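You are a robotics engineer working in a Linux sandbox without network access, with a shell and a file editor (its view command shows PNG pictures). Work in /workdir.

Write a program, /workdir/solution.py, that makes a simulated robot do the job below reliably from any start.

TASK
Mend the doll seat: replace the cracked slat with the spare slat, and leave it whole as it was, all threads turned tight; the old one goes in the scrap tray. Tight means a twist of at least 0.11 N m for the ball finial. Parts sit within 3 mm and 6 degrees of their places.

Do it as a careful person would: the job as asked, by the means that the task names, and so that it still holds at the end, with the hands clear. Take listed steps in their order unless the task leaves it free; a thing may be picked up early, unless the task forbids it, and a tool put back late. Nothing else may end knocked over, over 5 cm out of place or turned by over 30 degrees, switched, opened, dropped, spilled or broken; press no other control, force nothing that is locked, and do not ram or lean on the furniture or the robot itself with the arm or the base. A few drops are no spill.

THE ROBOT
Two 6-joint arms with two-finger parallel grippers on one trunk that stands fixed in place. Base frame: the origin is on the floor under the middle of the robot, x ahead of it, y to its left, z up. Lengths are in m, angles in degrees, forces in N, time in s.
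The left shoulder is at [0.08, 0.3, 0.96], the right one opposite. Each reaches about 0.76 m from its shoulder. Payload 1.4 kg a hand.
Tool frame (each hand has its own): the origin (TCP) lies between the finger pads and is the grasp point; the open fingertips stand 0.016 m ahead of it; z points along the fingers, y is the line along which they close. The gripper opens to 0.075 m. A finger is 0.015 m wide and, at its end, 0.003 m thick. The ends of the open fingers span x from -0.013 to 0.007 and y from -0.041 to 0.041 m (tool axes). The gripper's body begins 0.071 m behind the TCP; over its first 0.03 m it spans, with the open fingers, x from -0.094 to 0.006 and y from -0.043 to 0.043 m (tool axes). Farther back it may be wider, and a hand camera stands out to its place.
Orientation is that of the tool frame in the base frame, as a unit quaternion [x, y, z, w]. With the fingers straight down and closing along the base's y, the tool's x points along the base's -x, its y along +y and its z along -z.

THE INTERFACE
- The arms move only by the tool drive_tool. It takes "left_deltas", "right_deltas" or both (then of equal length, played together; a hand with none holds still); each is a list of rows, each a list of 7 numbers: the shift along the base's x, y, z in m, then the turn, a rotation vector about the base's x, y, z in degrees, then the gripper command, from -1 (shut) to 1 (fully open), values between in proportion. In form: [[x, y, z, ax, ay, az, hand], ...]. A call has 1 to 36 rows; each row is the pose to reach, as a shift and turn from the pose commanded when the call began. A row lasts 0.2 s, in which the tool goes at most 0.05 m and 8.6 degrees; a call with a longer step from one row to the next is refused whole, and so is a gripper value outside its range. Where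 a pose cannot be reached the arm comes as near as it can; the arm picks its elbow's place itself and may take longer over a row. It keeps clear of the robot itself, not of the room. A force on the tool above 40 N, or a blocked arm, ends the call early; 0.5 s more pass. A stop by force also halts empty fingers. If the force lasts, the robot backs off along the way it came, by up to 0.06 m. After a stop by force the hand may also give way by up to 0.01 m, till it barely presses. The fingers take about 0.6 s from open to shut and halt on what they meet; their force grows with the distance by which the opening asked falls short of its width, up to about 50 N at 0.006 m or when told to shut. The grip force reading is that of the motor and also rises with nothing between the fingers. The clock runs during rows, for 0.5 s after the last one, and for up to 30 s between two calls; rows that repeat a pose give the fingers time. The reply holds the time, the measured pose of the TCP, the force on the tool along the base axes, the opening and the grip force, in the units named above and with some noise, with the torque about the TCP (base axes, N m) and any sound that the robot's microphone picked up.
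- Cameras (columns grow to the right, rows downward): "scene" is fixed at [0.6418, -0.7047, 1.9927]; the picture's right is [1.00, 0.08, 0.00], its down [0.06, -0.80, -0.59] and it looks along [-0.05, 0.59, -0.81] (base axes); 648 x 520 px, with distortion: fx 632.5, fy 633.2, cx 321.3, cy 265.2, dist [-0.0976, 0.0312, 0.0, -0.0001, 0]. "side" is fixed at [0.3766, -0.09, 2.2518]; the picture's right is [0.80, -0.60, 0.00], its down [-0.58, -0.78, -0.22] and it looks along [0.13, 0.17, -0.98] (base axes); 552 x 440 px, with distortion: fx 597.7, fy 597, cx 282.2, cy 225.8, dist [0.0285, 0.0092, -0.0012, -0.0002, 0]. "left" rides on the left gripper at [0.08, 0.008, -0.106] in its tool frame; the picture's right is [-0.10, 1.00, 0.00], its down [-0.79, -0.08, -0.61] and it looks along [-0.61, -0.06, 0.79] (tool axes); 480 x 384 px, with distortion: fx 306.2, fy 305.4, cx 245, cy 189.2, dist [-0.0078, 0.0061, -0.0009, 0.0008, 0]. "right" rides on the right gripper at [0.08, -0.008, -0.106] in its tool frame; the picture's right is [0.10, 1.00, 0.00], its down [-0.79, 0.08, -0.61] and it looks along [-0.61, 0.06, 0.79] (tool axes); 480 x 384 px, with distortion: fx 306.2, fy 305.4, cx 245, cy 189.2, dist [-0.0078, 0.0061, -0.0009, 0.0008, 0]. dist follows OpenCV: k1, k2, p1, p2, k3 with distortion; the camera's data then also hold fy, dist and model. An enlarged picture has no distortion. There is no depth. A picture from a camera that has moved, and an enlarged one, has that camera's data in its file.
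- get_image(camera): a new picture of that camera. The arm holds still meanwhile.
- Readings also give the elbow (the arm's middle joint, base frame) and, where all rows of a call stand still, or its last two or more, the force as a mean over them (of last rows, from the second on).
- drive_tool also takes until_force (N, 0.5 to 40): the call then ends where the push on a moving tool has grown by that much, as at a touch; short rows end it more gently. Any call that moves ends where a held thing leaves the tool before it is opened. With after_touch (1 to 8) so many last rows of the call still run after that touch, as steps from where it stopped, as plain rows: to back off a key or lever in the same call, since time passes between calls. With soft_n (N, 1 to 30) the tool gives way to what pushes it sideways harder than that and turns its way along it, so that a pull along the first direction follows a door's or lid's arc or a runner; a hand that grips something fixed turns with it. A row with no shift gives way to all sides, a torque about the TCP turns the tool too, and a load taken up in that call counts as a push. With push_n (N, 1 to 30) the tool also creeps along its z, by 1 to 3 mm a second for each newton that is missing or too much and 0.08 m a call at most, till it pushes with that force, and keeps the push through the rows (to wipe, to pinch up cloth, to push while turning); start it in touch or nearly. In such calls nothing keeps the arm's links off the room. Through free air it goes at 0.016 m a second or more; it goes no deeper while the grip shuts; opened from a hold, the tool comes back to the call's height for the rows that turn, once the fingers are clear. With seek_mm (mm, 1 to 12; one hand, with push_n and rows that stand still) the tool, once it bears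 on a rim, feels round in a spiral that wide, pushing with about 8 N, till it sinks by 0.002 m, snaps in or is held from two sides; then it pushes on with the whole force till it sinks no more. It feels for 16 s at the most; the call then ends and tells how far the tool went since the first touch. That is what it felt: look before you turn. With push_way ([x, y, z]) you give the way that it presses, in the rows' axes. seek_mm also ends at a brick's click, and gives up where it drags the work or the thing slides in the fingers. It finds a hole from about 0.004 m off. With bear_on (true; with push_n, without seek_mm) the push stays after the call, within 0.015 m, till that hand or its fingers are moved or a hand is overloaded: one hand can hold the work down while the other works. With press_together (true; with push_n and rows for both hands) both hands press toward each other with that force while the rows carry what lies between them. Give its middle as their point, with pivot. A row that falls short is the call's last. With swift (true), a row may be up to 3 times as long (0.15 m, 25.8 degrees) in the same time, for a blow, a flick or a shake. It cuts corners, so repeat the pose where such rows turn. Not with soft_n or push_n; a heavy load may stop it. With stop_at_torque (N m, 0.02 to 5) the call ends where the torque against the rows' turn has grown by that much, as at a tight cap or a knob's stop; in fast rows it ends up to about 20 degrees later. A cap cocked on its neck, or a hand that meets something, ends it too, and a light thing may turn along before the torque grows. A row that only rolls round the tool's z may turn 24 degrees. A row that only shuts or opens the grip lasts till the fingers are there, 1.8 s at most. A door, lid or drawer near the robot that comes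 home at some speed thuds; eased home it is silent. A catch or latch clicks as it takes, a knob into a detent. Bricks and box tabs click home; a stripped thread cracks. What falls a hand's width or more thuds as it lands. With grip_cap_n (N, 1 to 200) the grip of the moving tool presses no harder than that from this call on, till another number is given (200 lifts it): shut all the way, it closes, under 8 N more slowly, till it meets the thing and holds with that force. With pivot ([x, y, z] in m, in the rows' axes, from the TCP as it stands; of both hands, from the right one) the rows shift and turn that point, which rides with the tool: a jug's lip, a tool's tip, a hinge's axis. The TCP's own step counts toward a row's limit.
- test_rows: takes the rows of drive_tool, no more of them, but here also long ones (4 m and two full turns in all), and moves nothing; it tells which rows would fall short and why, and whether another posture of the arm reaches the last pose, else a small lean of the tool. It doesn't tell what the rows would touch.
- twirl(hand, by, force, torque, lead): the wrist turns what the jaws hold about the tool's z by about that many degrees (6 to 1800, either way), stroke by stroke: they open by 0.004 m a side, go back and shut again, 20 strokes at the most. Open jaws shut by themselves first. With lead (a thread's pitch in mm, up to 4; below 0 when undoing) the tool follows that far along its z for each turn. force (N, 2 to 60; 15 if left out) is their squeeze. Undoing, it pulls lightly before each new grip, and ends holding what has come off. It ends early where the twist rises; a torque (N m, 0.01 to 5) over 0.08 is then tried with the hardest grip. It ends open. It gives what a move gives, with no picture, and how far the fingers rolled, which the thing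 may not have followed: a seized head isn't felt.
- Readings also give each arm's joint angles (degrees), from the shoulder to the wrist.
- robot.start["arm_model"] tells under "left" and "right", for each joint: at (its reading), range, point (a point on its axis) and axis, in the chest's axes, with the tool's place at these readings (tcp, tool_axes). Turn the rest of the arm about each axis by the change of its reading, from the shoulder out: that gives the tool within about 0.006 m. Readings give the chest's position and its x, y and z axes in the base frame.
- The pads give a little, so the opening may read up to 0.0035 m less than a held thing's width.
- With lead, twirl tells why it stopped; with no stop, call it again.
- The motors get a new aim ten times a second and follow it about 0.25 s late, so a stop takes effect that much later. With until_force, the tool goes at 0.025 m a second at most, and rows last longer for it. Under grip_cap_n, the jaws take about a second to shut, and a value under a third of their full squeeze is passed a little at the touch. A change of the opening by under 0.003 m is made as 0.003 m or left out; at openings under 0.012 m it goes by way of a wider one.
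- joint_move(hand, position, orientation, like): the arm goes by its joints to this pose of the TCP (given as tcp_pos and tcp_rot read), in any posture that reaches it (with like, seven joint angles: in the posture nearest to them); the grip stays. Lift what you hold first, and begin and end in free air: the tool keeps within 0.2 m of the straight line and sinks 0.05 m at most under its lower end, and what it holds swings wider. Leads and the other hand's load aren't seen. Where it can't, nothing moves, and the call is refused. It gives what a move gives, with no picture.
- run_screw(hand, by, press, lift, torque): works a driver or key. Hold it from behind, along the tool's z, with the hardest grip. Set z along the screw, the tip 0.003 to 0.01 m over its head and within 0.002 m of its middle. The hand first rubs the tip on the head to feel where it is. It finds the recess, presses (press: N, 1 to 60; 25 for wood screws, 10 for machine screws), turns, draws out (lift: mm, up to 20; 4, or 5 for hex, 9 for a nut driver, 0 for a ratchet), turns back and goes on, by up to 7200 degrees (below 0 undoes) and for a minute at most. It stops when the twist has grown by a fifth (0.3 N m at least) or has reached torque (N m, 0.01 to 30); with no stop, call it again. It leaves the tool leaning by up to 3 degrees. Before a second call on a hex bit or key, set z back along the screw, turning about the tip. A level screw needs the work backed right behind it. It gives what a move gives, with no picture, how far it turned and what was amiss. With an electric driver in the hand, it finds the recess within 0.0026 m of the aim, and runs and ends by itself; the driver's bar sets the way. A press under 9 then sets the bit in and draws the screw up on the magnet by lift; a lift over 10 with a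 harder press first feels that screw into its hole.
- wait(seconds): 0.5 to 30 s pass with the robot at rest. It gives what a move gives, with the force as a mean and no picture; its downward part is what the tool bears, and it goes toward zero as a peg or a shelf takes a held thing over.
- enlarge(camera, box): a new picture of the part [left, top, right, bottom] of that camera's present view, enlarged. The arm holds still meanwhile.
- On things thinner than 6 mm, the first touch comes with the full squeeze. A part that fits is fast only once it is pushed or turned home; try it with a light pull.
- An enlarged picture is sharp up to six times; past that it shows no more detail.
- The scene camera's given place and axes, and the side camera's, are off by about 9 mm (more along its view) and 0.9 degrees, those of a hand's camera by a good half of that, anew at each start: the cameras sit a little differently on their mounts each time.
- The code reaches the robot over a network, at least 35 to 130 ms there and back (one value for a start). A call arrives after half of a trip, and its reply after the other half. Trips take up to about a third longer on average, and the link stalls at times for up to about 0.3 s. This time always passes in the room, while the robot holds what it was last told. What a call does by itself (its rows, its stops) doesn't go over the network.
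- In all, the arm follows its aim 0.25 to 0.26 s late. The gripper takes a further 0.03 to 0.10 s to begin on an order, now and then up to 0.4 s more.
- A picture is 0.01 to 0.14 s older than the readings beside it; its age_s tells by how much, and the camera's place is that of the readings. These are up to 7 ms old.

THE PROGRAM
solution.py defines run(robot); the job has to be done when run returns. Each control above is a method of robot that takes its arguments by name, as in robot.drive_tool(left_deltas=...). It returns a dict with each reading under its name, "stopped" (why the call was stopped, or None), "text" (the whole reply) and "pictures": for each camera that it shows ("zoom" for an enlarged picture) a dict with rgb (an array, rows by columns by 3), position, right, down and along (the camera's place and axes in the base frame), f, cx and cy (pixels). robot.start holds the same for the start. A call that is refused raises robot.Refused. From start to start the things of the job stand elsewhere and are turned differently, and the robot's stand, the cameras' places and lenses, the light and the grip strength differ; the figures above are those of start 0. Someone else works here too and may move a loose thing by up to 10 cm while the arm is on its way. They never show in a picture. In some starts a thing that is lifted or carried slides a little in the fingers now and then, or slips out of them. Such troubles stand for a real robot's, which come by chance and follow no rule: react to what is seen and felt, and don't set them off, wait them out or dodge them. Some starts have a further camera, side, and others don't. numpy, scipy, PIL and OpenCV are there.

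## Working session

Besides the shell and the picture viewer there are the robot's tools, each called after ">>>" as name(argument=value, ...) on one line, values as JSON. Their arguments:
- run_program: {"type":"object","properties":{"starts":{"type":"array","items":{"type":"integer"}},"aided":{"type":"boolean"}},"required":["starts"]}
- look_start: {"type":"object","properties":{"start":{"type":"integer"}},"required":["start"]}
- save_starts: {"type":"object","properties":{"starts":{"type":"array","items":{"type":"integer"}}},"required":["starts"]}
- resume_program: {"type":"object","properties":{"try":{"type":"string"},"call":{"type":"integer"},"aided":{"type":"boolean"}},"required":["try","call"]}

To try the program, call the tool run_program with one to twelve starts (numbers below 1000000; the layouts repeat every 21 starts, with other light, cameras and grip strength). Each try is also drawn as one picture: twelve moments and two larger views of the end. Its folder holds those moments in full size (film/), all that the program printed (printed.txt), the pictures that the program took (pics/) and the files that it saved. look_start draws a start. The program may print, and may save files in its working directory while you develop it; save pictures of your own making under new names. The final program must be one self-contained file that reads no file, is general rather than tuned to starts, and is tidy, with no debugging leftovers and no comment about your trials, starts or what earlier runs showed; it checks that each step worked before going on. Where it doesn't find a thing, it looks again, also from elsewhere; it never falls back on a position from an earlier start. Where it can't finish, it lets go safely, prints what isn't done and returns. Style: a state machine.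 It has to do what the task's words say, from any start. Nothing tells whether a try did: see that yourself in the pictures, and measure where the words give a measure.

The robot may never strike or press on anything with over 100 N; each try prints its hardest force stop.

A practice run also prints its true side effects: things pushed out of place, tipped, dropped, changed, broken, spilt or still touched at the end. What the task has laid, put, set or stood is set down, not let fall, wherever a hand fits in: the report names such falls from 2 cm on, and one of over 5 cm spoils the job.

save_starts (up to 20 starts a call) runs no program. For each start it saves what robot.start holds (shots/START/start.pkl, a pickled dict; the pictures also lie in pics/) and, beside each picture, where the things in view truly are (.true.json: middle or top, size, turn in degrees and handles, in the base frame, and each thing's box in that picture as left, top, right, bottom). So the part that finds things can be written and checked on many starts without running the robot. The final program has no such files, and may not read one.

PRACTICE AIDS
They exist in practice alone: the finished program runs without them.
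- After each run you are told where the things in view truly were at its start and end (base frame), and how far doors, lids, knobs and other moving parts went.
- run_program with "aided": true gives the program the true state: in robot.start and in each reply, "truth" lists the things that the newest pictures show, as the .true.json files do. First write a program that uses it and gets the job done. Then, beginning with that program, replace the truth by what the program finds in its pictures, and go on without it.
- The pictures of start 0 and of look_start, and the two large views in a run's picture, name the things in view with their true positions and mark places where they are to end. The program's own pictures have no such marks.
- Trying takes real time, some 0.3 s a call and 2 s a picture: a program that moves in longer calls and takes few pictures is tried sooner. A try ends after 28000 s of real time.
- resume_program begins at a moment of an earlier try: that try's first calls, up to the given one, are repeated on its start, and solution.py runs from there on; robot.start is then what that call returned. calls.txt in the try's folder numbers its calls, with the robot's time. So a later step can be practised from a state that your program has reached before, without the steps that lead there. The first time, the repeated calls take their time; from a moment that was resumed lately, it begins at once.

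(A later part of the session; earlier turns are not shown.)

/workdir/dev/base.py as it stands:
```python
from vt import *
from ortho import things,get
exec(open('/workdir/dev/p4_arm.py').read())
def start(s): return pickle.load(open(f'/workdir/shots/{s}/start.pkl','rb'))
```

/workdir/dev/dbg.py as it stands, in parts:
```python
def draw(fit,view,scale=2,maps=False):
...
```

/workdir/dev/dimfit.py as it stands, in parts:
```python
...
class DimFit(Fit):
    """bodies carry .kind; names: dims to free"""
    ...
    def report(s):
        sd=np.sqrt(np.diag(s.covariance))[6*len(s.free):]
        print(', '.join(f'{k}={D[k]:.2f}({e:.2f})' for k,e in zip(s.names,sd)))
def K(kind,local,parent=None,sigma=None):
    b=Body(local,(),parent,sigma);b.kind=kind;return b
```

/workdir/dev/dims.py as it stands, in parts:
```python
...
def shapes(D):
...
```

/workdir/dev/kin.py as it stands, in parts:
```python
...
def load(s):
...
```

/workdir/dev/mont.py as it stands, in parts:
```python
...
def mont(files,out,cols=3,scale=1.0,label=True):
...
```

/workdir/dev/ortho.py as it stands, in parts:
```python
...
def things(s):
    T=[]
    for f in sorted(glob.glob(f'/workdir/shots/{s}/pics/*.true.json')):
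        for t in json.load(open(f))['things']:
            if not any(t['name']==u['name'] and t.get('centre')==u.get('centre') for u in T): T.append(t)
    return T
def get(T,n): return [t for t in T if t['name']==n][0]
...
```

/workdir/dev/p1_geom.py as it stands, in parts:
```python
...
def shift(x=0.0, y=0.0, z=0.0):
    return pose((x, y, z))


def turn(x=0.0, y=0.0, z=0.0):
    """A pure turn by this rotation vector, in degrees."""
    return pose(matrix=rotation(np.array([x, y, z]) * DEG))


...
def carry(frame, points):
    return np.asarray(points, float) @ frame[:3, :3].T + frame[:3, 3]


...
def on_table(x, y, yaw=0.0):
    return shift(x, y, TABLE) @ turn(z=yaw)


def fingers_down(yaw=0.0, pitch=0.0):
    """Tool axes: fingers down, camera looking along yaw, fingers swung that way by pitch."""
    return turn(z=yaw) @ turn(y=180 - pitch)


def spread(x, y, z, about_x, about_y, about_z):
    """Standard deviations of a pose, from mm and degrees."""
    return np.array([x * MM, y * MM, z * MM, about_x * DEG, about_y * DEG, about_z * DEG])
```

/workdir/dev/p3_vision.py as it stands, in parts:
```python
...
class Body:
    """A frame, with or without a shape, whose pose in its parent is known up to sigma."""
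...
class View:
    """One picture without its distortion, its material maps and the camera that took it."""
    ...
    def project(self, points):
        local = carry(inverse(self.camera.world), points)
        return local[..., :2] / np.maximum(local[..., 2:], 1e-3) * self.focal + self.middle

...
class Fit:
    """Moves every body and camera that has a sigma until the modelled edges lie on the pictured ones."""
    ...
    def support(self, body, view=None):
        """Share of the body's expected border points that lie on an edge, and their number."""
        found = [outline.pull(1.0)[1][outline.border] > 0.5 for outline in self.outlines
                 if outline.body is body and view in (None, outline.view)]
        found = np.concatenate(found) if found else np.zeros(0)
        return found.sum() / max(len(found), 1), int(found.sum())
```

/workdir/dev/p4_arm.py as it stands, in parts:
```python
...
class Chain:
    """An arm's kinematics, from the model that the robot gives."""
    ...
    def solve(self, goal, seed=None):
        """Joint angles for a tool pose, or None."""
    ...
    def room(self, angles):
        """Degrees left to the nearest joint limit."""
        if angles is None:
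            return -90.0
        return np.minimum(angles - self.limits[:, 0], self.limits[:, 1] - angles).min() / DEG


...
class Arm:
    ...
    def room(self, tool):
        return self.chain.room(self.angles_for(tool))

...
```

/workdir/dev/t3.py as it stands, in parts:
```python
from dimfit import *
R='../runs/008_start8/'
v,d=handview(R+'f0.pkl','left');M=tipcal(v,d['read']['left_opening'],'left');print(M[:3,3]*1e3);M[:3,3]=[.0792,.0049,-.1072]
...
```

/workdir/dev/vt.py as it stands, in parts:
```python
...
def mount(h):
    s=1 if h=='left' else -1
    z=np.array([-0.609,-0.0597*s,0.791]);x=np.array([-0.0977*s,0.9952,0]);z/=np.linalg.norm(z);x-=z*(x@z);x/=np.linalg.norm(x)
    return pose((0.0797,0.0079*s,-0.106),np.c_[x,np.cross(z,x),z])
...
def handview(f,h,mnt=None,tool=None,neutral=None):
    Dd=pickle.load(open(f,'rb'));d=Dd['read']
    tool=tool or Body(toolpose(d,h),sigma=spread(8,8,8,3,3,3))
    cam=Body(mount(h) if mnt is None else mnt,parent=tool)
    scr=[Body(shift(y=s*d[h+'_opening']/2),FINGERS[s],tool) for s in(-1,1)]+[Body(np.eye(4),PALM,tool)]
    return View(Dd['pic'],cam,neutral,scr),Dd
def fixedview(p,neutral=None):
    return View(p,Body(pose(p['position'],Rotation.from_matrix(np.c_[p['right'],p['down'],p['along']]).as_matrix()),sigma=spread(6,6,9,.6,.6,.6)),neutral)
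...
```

```bash
cd /workdir/dev; cat > t4.py <<'E'
from base import *
R='../runs/016_start17/';ims=[]
for n,l in(('side','L'),('front','L2'),('sz','L')):
    d=pickle.load(open(R+n+'.pkl','rb'));T=pickle.load(open(R+l+'.pkl','rb'))['tool']
    v=View(d['pic'],Body(d['tool']@d['mount'])) if n!='sz' else fixedview(d['pic'])
    k=1.6 if n!='sz' else 1.18;im=draw(None,v,k)
    for a in np.arange(-.14,.141,.02):
      for z in np.arange(-.24,.021,.02):
        P=[a,0,z] if n!='front' else [-.044,a,z]
        p=v.project(carry(T,P))*k;cv2.circle(im,tuple(p.astype(int)),2,(0,0,255) if abs(a)<1e-6 or abs(z)<1e-6 or abs(z+.1)<1e-6 else (0,255,255),-1)
    ims.append(im)
mont(ims,'../v/a.png',3)
E
python3 t4.py
```

```text
(no output)
```

View /workdir/v/a.png

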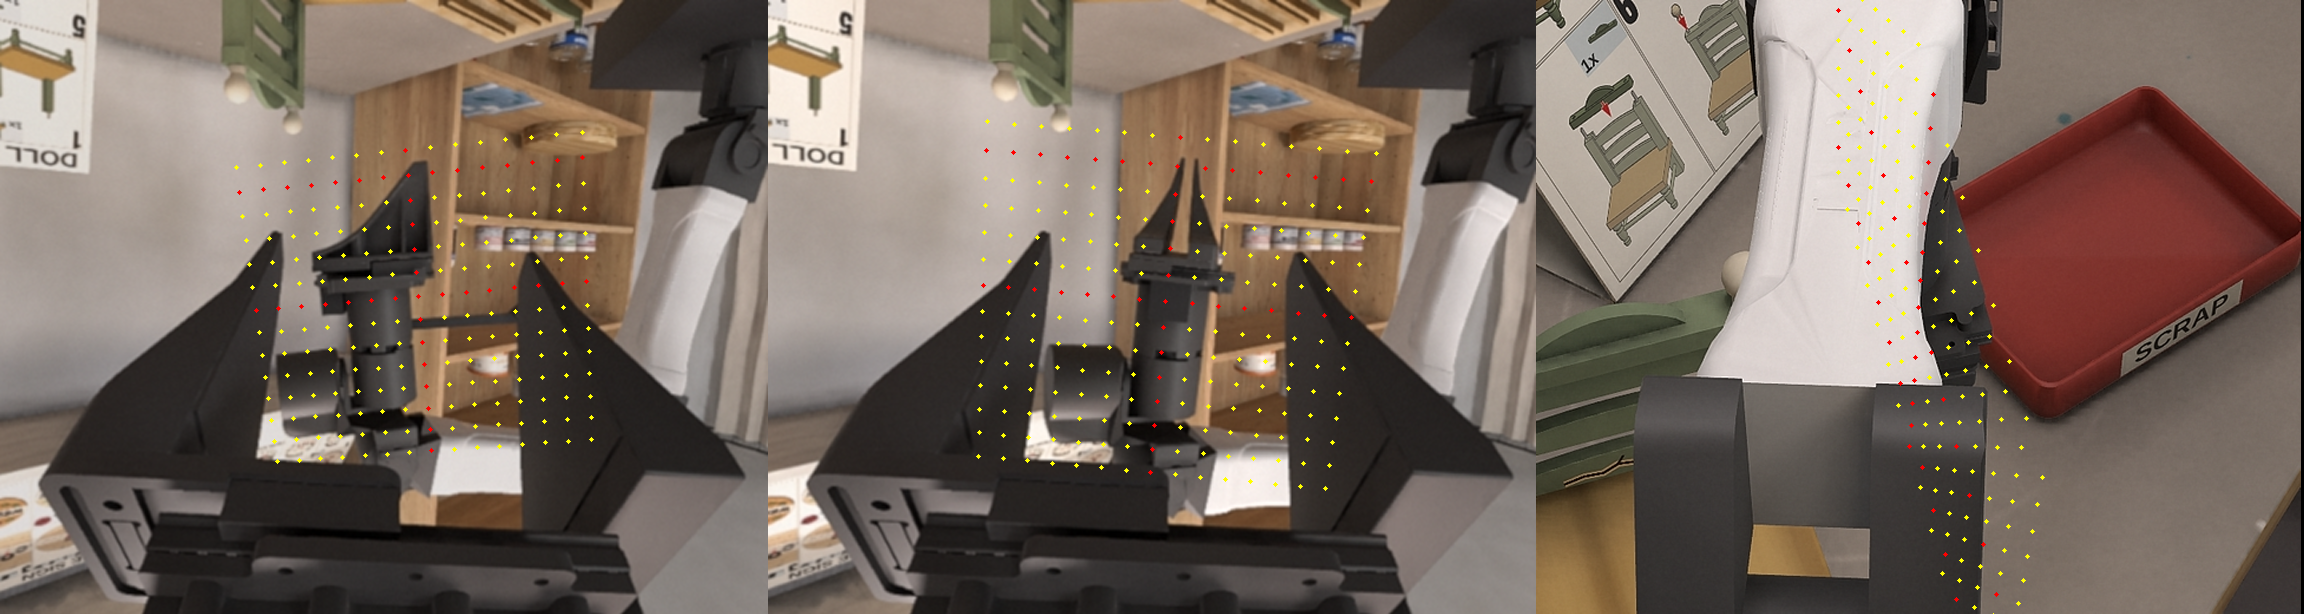

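```bash
cd /workdir/dev; cat > t5.py <<'E'
from base import *
C=Chain(start(8),'left')
for s in range(21):
    t=get(things(s),'top rail');ch=on_table(*t['centre'][:2],t['yaw']);P=ch[:2,3]-[.06,.3];o=[]
    for z in(.192+.021,.192+.034,.169+.0315):
        o.append(' '.join('%5.1f'%max(C.room(C.solve(ch@shift(z=z)@turn(z=k)@shift(-.015)@fingers_down(0,p))) for k in(0,180)) for p in(0,10,20)))
    print('%2d r %.3f rel %4.0f |'%(s,np.hypot(*P),t['yaw']-np.degrees(np.arctan2(P[1],P[0]))),' | '.join(o))
E
python3 t5.py
```

```text
 0 r 0.420 rel   34 |   8.7  22.0  34.4 |   5.5  19.0  31.6 |  11.6  24.7  37.1
 1 r 0.467 rel  -29 | -30.9  13.8  30.0 | -30.9  10.3  27.1 |  -5.6  16.9  32.8
 2 r 0.451 rel   -0 |  -2.1  19.1  36.2 |  -7.6  15.9  33.3 |   2.0  22.0  38.9
 3 r 0.434 rel    2 |   4.3  22.0  38.0 |   0.7  19.0  35.1 |   7.5  24.8  40.7
 4 r 0.415 rel   25 |   9.2  23.5  36.9 |   6.1  20.5  34.1 |  12.1  26.2  39.6
 5 r 0.375 rel    9 |  15.2  28.6  41.8 |  12.4  25.7  38.9 |  18.0  31.3  44.6
 6 r 0.425 rel   13 |   6.8  23.0  38.1 |   3.4  20.1  35.3 |   9.8  25.8  40.8
 7 r 0.436 rel    5 |   3.7  21.7  37.7 |  -0.0  18.6  34.8 |   6.9  24.4  40.4
 8 r 0.375 rel   24 |  15.5  27.7  39.8 |  12.6  24.9  36.9 |  18.2  30.5  42.6
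 9 r 0.402 rel   18 |  11.4  25.5  39.2 |   8.4  22.6  36.3 |  14.2  28.2  41.9
10 r 0.443 rel  -52 |   4.5  15.6  25.4 |   0.9  12.5  22.5 |   7.7  18.5  28.1
11 r 0.446 rel  -43 |   2.8  16.5  28.5 |  -1.1  13.4  25.6 |   6.1  19.4  31.2
12 r 0.479 rel  -51 |  -8.6   6.8  20.0 |  -8.6   2.5  16.8 |  -8.6  10.4  23.0
13 r 0.429 rel  -44 |   7.5  19.4  30.4 |   4.2  16.4  27.6 |  10.4  22.2  33.2
14 r 0.470 rel  -65 |   5.5   6.8  14.6 |   2.0   2.9  11.3 |   6.0  10.1  17.6
15 r 0.449 rel    8 |  -1.1  19.3  36.0 |  -6.1  16.1  33.1 |   2.8  22.1  38.7
16 r 0.457 rel  -41 |  -1.6  14.6  27.7 |  -6.8  11.3  24.7 |   2.4  17.6  30.4
17 r 0.467 rel  -87 |   3.1   2.2   1.1 |  -0.7  -1.9  -3.0 |   6.4   5.6   4.6
18 r 0.349 rel   45 |  18.9  27.2  35.3 |  16.0  24.3  32.3 |  21.6  29.9  38.1
19 r 0.446 rel    3 |   0.2  20.0  36.7 |  -4.3  16.9  33.8 |   3.9  22.8  39.4
20 r 0.481 rel  -77 |   0.3  -0.4   4.1 |  -4.2  -6.0  -0.2 |   3.9   3.7   7.7
```

```bash
cd /workdir/dev
cat > t6.py <<'E'
from dimfit import *
R='../runs/008_start8/'
M=mount('left');M[:3,3]=[.0792,.0049,-.1072]
st=K('stand',on_table(.239,.339,-47),None,spread(5,5,.01,.01,.01,3));sp=K('slat',shift(0,-.03,.009),st,spread(1,1,.01,.5,.01,.5));B=[st,sp]
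S=shapes(D)
for b in B:b.shape=S[b.kind]
V=[]
for i in range(7):
    v,d=handview(R+f's{i}.pkl','left',M);f=Fit([v],B,10);print(i,f.support(st));V.append(v)
f=DimFit(V,B,'stz rlx rl0 rl1 pitch tx0 a0 a1 b0 b1'.split(),4);f.report();print(sp.local[:3,3]*1e3,[f.support(st,v) for v in V])
mont([draw(f,v,1.1) for v in V[:6]],'/workdir/v/a.png',3)
E
python3 t6.py
```

```text
0 (np.float64(0.4649122807017544), 53)
1 (np.float64(0.5078125), 65)
2 (np.float64(0.330188679245283), 35)
3 (np.float64(0.5217391304347826), 48)
4 (np.float64(0.0), 0)
5 (np.float64(0.19090909090909092), 21)
6 (np.float64(0.0), 0)
stz=8.95(0.58), rlx=72.02(0.66), rl0=4.64(0.17), rl1=12.47(0.18), pitch=60.28(0.22), tx0=57.91(0.45), a0=24.39(0.89), a1=28.58(1.09), b0=8.64(1.49), b1=8.39(1.46)
[  0.157 -30.279   9.   ] [(np.float64(0.4649122807017544), 53), (np.float64(0.4883720930232558), 63), (np.float64(0.33962264150943394), 36), (np.float64(0.5434782608695652), 50), (np.float64(0.0), 0), (np.float64(0.0), 0), (np.float64(0.0), 0)]
```

View /workdir/v/a.png

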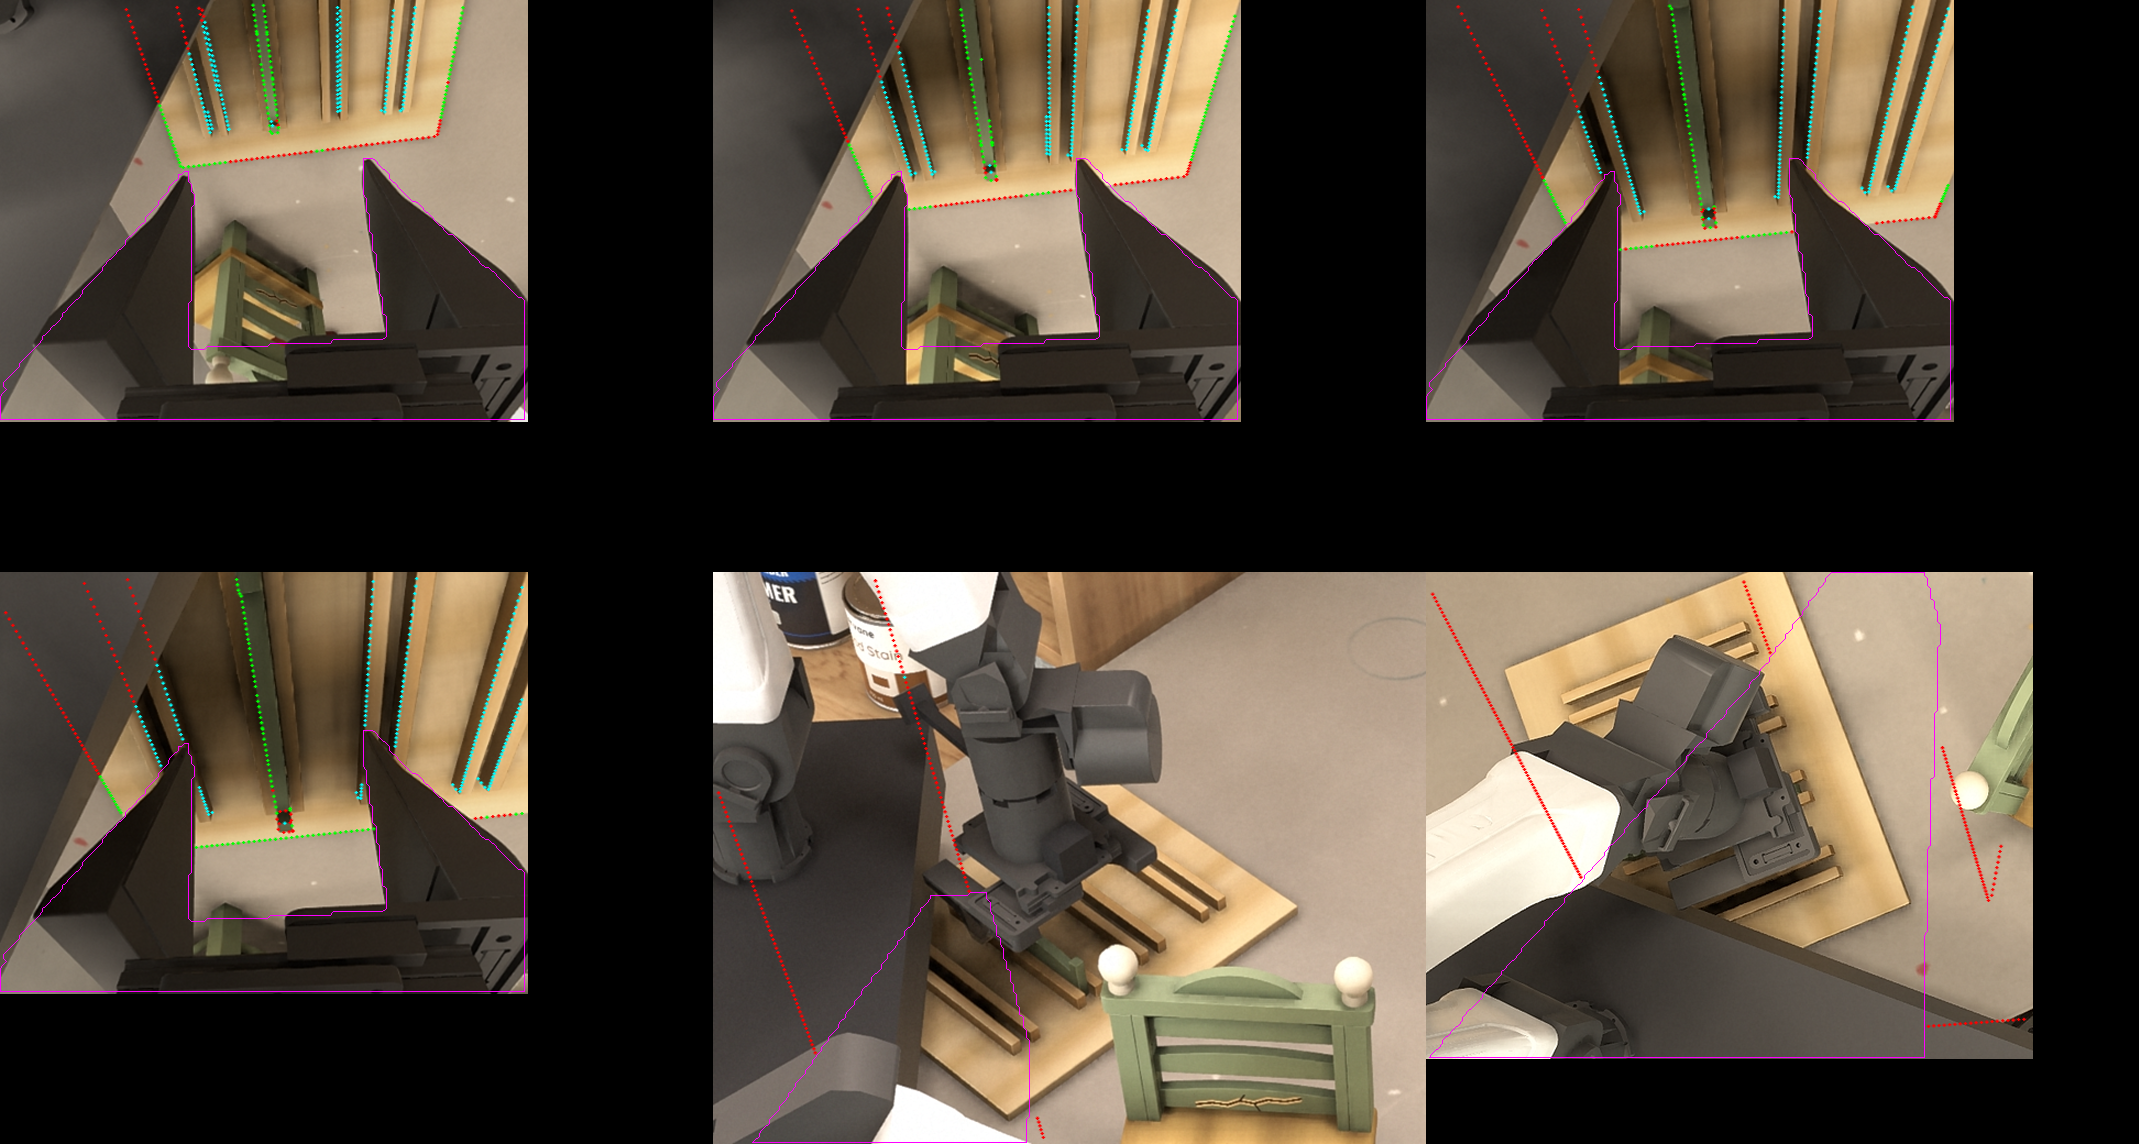

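```bash
cd /workdir; ls dev runs; wc -l dev/*.py
```

```text
dev:
base.py
dbg.py
dimfit.py
dims.py
e1.py
e10.py
e11.py
e12.py
e2.py
e3.py
e4.py
e5.py
e6.py
e7.py
e8.py
e9.py
kin.py
mk.sh
mont.py
ortho.py
p1_geom.py
p2_shapes.py
p3_vision.py
p4_arm.py
plot.py
reach.py
t1.py
t2.py
t3.py
t4.py
t5.py
t6.py
tips.py
vt.py
x1.py
xarm.py
xdev.py
xlib.py

runs:
003_start7
004_start7
005_start18
006_start5
007_start5
008_start8
009_start5
009_start8
010_start8
011_start8
012_start8
013_start8
014_start8
015_start12
015_start17
015_start3
015_start8
016_start17
    4 dev/base.py
   14 dev/dbg.py
   52 dev/dimfit.py
   30 dev/dims.py
   21 dev/e1.py
   22 dev/e10.py
   11 dev/e11.py
   19 dev/e12.py
   17 dev/e2.py
   13 dev/e3.py
   39 dev/e4.py
   17 dev/e5.py
   35 dev/e6.py
    5 dev/e7.py
   36 dev/e8.py
    4 dev/e9.py
   41 dev/kin.py
   15 dev/mont.py
   26 dev/ortho.py
   83 dev/p1_geom.py
   69 dev/p2_shapes.py
  244 dev/p3_vision.py
  267 dev/p4_arm.py
   15 dev/plot.py
   20 dev/reach.py
   11 dev/t1.py
    9 dev/t2.py
   21 dev/t3.py
   12 dev/t4.py
    7 dev/t5.py
   11 dev/t6.py
   31 dev/tips.py
   33 dev/vt.py
   54 dev/x1.py
   57 dev/xarm.py
   49 dev/xdev.py
   55 dev/xlib.py
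 1469 total
```

```bash
cd /workdir/dev; cat p1_geom.py p2_shapes.py dims.py
```

```text
import cv2
import numpy as np
from scipy.spatial import ConvexHull
from scipy.spatial.transform import Rotation

MM = 1e-3
DEG = np.pi / 180
TABLE = 0.72


# ---------------------------------------------------------------- poses (4 x 4 matrices)

def rotation(vector):
    angle = np.linalg.norm(vector)
    if angle < 1e-12:
        return np.eye(3)
    x, y, z = np.asarray(vector) / angle
    k = np.array([[0, -z, y], [z, 0, -x], [-y, x, 0]])
    return np.eye(3) + np.sin(angle) * k + (1 - np.cos(angle)) * k @ k


def rotation_vector(matrix):
    return Rotation.from_matrix(matrix).as_rotvec()


def pose(position=(0, 0, 0), matrix=None):
    result = np.eye(4)
    result[:3, 3] = position
    if matrix is not None:
        result[:3, :3] = matrix
    return result


def shift(x=0.0, y=0.0, z=0.0):
    return pose((x, y, z))


def turn(x=0.0, y=0.0, z=0.0):
    """A pure turn by this rotation vector, in degrees."""
    return pose(matrix=rotation(np.array([x, y, z]) * DEG))


def inverse(frame):
    return pose(-frame[:3, 3] @ frame[:3, :3], frame[:3, :3].T)


def carry(frame, points):
    return np.asarray(points, float) @ frame[:3, :3].T + frame[:3, 3]


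def gap(frame, goal):
    """Shift and turn (outer axes) that lead from frame to goal."""
    return np.r_[goal[:3, 3] - frame[:3, 3], rotation_vector(goal[:3, :3] @ frame[:3, :3].T)]


def moved(frame, step):
    return pose(frame[:3, 3] + step[:3], rotation(step[3:]) @ frame[:3, :3])


def heading(frame):
    return np.arctan2(frame[1, 0], frame[0, 0]) / DEG


def tilt(frame):
    return np.arccos(np.clip(frame[2, 2], -1, 1)) / DEG


def wrap(degrees, period=360):
    return (degrees + period / 2) % period - period / 2


def on_table(x, y, yaw=0.0):
    return shift(x, y, TABLE) @ turn(z=yaw)


def fingers_down(yaw=0.0, pitch=0.0):
    """Tool axes: fingers down, camera looking along yaw, fingers swung that way by pitch."""
    return turn(z=yaw) @ turn(y=180 - pitch)


def spread(x, y, z, about_x, about_y, about_z):
    """Standard deviations of a pose, from mm and degrees."""
    return np.array([x * MM, y * MM, z * MM, about_x * DEG, about_y * DEG, about_z * DEG])


# ---------------------------------------------------------------- shapes (sizes in mm)

UNKNOWN, GREEN, WOOD, IVORY, STEEL, RED, HAND = range(7)


class Solid:
    """A convex piece of one material."""

    def __init__(self, points, material):
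        self.material = material
        points = np.asarray(points, float) * MM
        hull = ConvexHull(points)
        self.points = points[hull.vertices]
        first = np.unique(hull.equations.round(6), axis=0, return_index=True)[1]
        self.planes = hull.equations[first]
        self.centre = (points.min(0) + points.max(0)) / 2
        self.radius = np.linalg.norm(points - self.centre, axis=1).max()
        normal = hull.equations[:, :3]
        edges = []
        for face, others in enumerate(hull.neighbors):
            for corner, other in enumerate(others):
                if other > face and normal[face] @ normal[other] < 0.99999:
                    ends = np.delete(hull.simplices[face], corner)
                    edges.append([points[ends[0]], points[ends[1]], normal[face], normal[other]])
        self.edges = np.array(edges)

    def hit(self, origin, rays):
        """Distance along each unit ray (inf where it misses) and the normal there."""
        reach = np.full(len(rays), np.inf)
        normals = np.zeros((len(rays), 3))
        to_centre = self.centre - origin
        near = np.nonzero(to_centre @ to_centre - (rays @ to_centre) ** 2 < self.radius ** 2)[0]
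        if len(near):
            slope = rays[near] @ self.planes[:, :3].T
            slope[np.abs(slope) < 1e-12] = 1e-12
            cross = -(self.planes[:, :3] @ origin + self.planes[:, 3]) / slope
            entries = np.where(slope < 0, cross, -np.inf)
            entry = entries.max(1)
            inside = (entry > 0) & (entry < np.where(slope > 0, cross, np.inf).min(1))
            reach[near[inside]] = entry[inside]
            normals[near[inside]] = self.planes[entries.argmax(1)[inside], :3]
        return reach, normals


def block(xs, ys, zs, material, bevel=0.0):
    """A box; bevel is cut off all its edges."""
    points = []
    for full in range(3):
        ranges = [sorted(ends) for ends in (xs, ys, zs)]
        ranges = [(a, b) if i == full else (a + bevel, b - bevel) for i, (a, b) in enumerate(ranges)]
        points += [(x, y, z) for x in ranges[0] for y in ranges[1] for z in ranges[2]]
    return Solid(np.unique(points, axis=0), material)


def plate(outline, half_thickness, material):
    """A convex outline in x and z, drawn out along y."""
    return Solid([(x, y, z) for x, z in outline for y in (-half_thickness, half_thickness)], material)


def turned(profile, material, x=0.0, y=0.0, sides=24):
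    """A convex profile of (radius, z) spun about the upright through x, y."""
    angles = np.arange(sides) * 2 * np.pi / sides
    grow = 2 / (1 + np.cos(np.pi / sides))
    return Solid([(x + grow * r * np.cos(a), y + grow * r * np.sin(a), z) for r, z in profile for a in angles],
                 material)

#DIMS
D=dict(sx=82,sy0=-131,sy1=13,sz0=52,sz1=64,sb=1.0,px0=66,px1=80,py=10.9,pz=166,pb=0.0,lx=58.1,ly=4.6,stud=2.5,
 rx=84,ry=11,rz=14,rc=2,cx=41.5,cy=4,cz=33,
 tx=65.5,tx0=57.7,ty=4,tz=34,a0=24.4,a1=29.5,b0=8.7,b1=8.7,sy=4,
 br=11.9,bz=19.1,cr=7.9,cz1=4.4,nr=6,
 stx=110,sty=140,stz=9,rlx=70,rl0=5,rl1=13,rlz=21,pitch=60)
def shapes(D):
    g=type('o',(),D)
    frame=[block((-g.sx,g.sx),(g.sy0,g.sy1),(g.sz0,g.sz1),WOOD,g.sb)]
    for s in(-1,1):
        frame+=[block((s*g.px0,s*g.px1),(-g.py,g.py),(g.sz1-2,g.pz),GREEN,g.pb),block((s*g.lx,s*g.px1),(-g.py,g.py),(0,g.sz0+2),GREEN,g.pb),
          turned([(g.stud,g.pz-1),(g.stud,189)],STEEL,s*72,0,12)]
        frame+=[block((s*g.lx,s*g.px0),(t*g.ly,t*g.py),(g.sz1-2,g.pz),GREEN) for t in(-1,1)]
    rail=[Solid([(s*x,t*y,z) for s in(-1,1) for t in(-1,1) for x,y in((g.rx,g.ry-g.rc),(g.rx-g.rc,g.ry)) for z in(0,g.rz)],GREEN),
      plate([(x*g.cx,g.rz+(g.cz-g.rz)*(1-x*x)) for x in np.linspace(-1,1,13)],g.cy,GREEN)]
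    slat=[block((s*g.tx0,s*g.tx),(-g.ty,g.ty),(0,g.tz),GREEN) for s in(-1,1)]
    xs=np.linspace(-1,1,7)
        slat.append(plate([(x*g.tx0,lo+(hi-lo)*(1-x*x)) for x in(a,b) for lo,hi in((g.a0,g.a1),(g.b0,g.b1))],g.sy,GREEN))
    fin=[turned([(g.br*1.004*np.sin(a),g.bz-g.br*1.004*np.cos(a)) for a in np.linspace(.3,np.pi-.1,12)],IVORY),
      turned([(g.cr,0),(g.cr,g.cz1),(g.nr,g.cz1+1.5)],IVORY),turned([(g.nr,g.cz1),(g.nr,10)],IVORY)]
    stand=[block((-g.stx,g.stx),(-g.sty,g.sty),(0,g.stz),WOOD)]
    for k in(-1.5,-.5,.5,1.5):
        stand+=[block((-g.rlx,g.rlx),(k*g.pitch+s*g.rl0,k*g.pitch+s*g.rl1),(g.stz-1,g.rlz),WOOD) for s in(-1,1)]
    return dict(frame=frame,rail=rail,slat=slat,fin=fin,stand=stand)
def finger(s):
    lv=lambda z,x0,x1,t:[(x,s*y,z) for x in(x0,x1) for y in(-0.3,t)]
    return [Solid(lv(16.5,-6,7,3.5)+lv(-8,-19,7,8),HAND),Solid(lv(-8,-19,7,8)+lv(-72,-62,8,25),HAND)]
FINGERS={s:finger(s) for s in(-1,1)}
PALM=[block((-94,9),(-60,60),(-110,-66),HAND)]
_S=shapes(D);FRAME,RAIL,SLAT,FINIAL,STAND=[_S[k] for k in('frame','rail','slat','fin','stand')]
```

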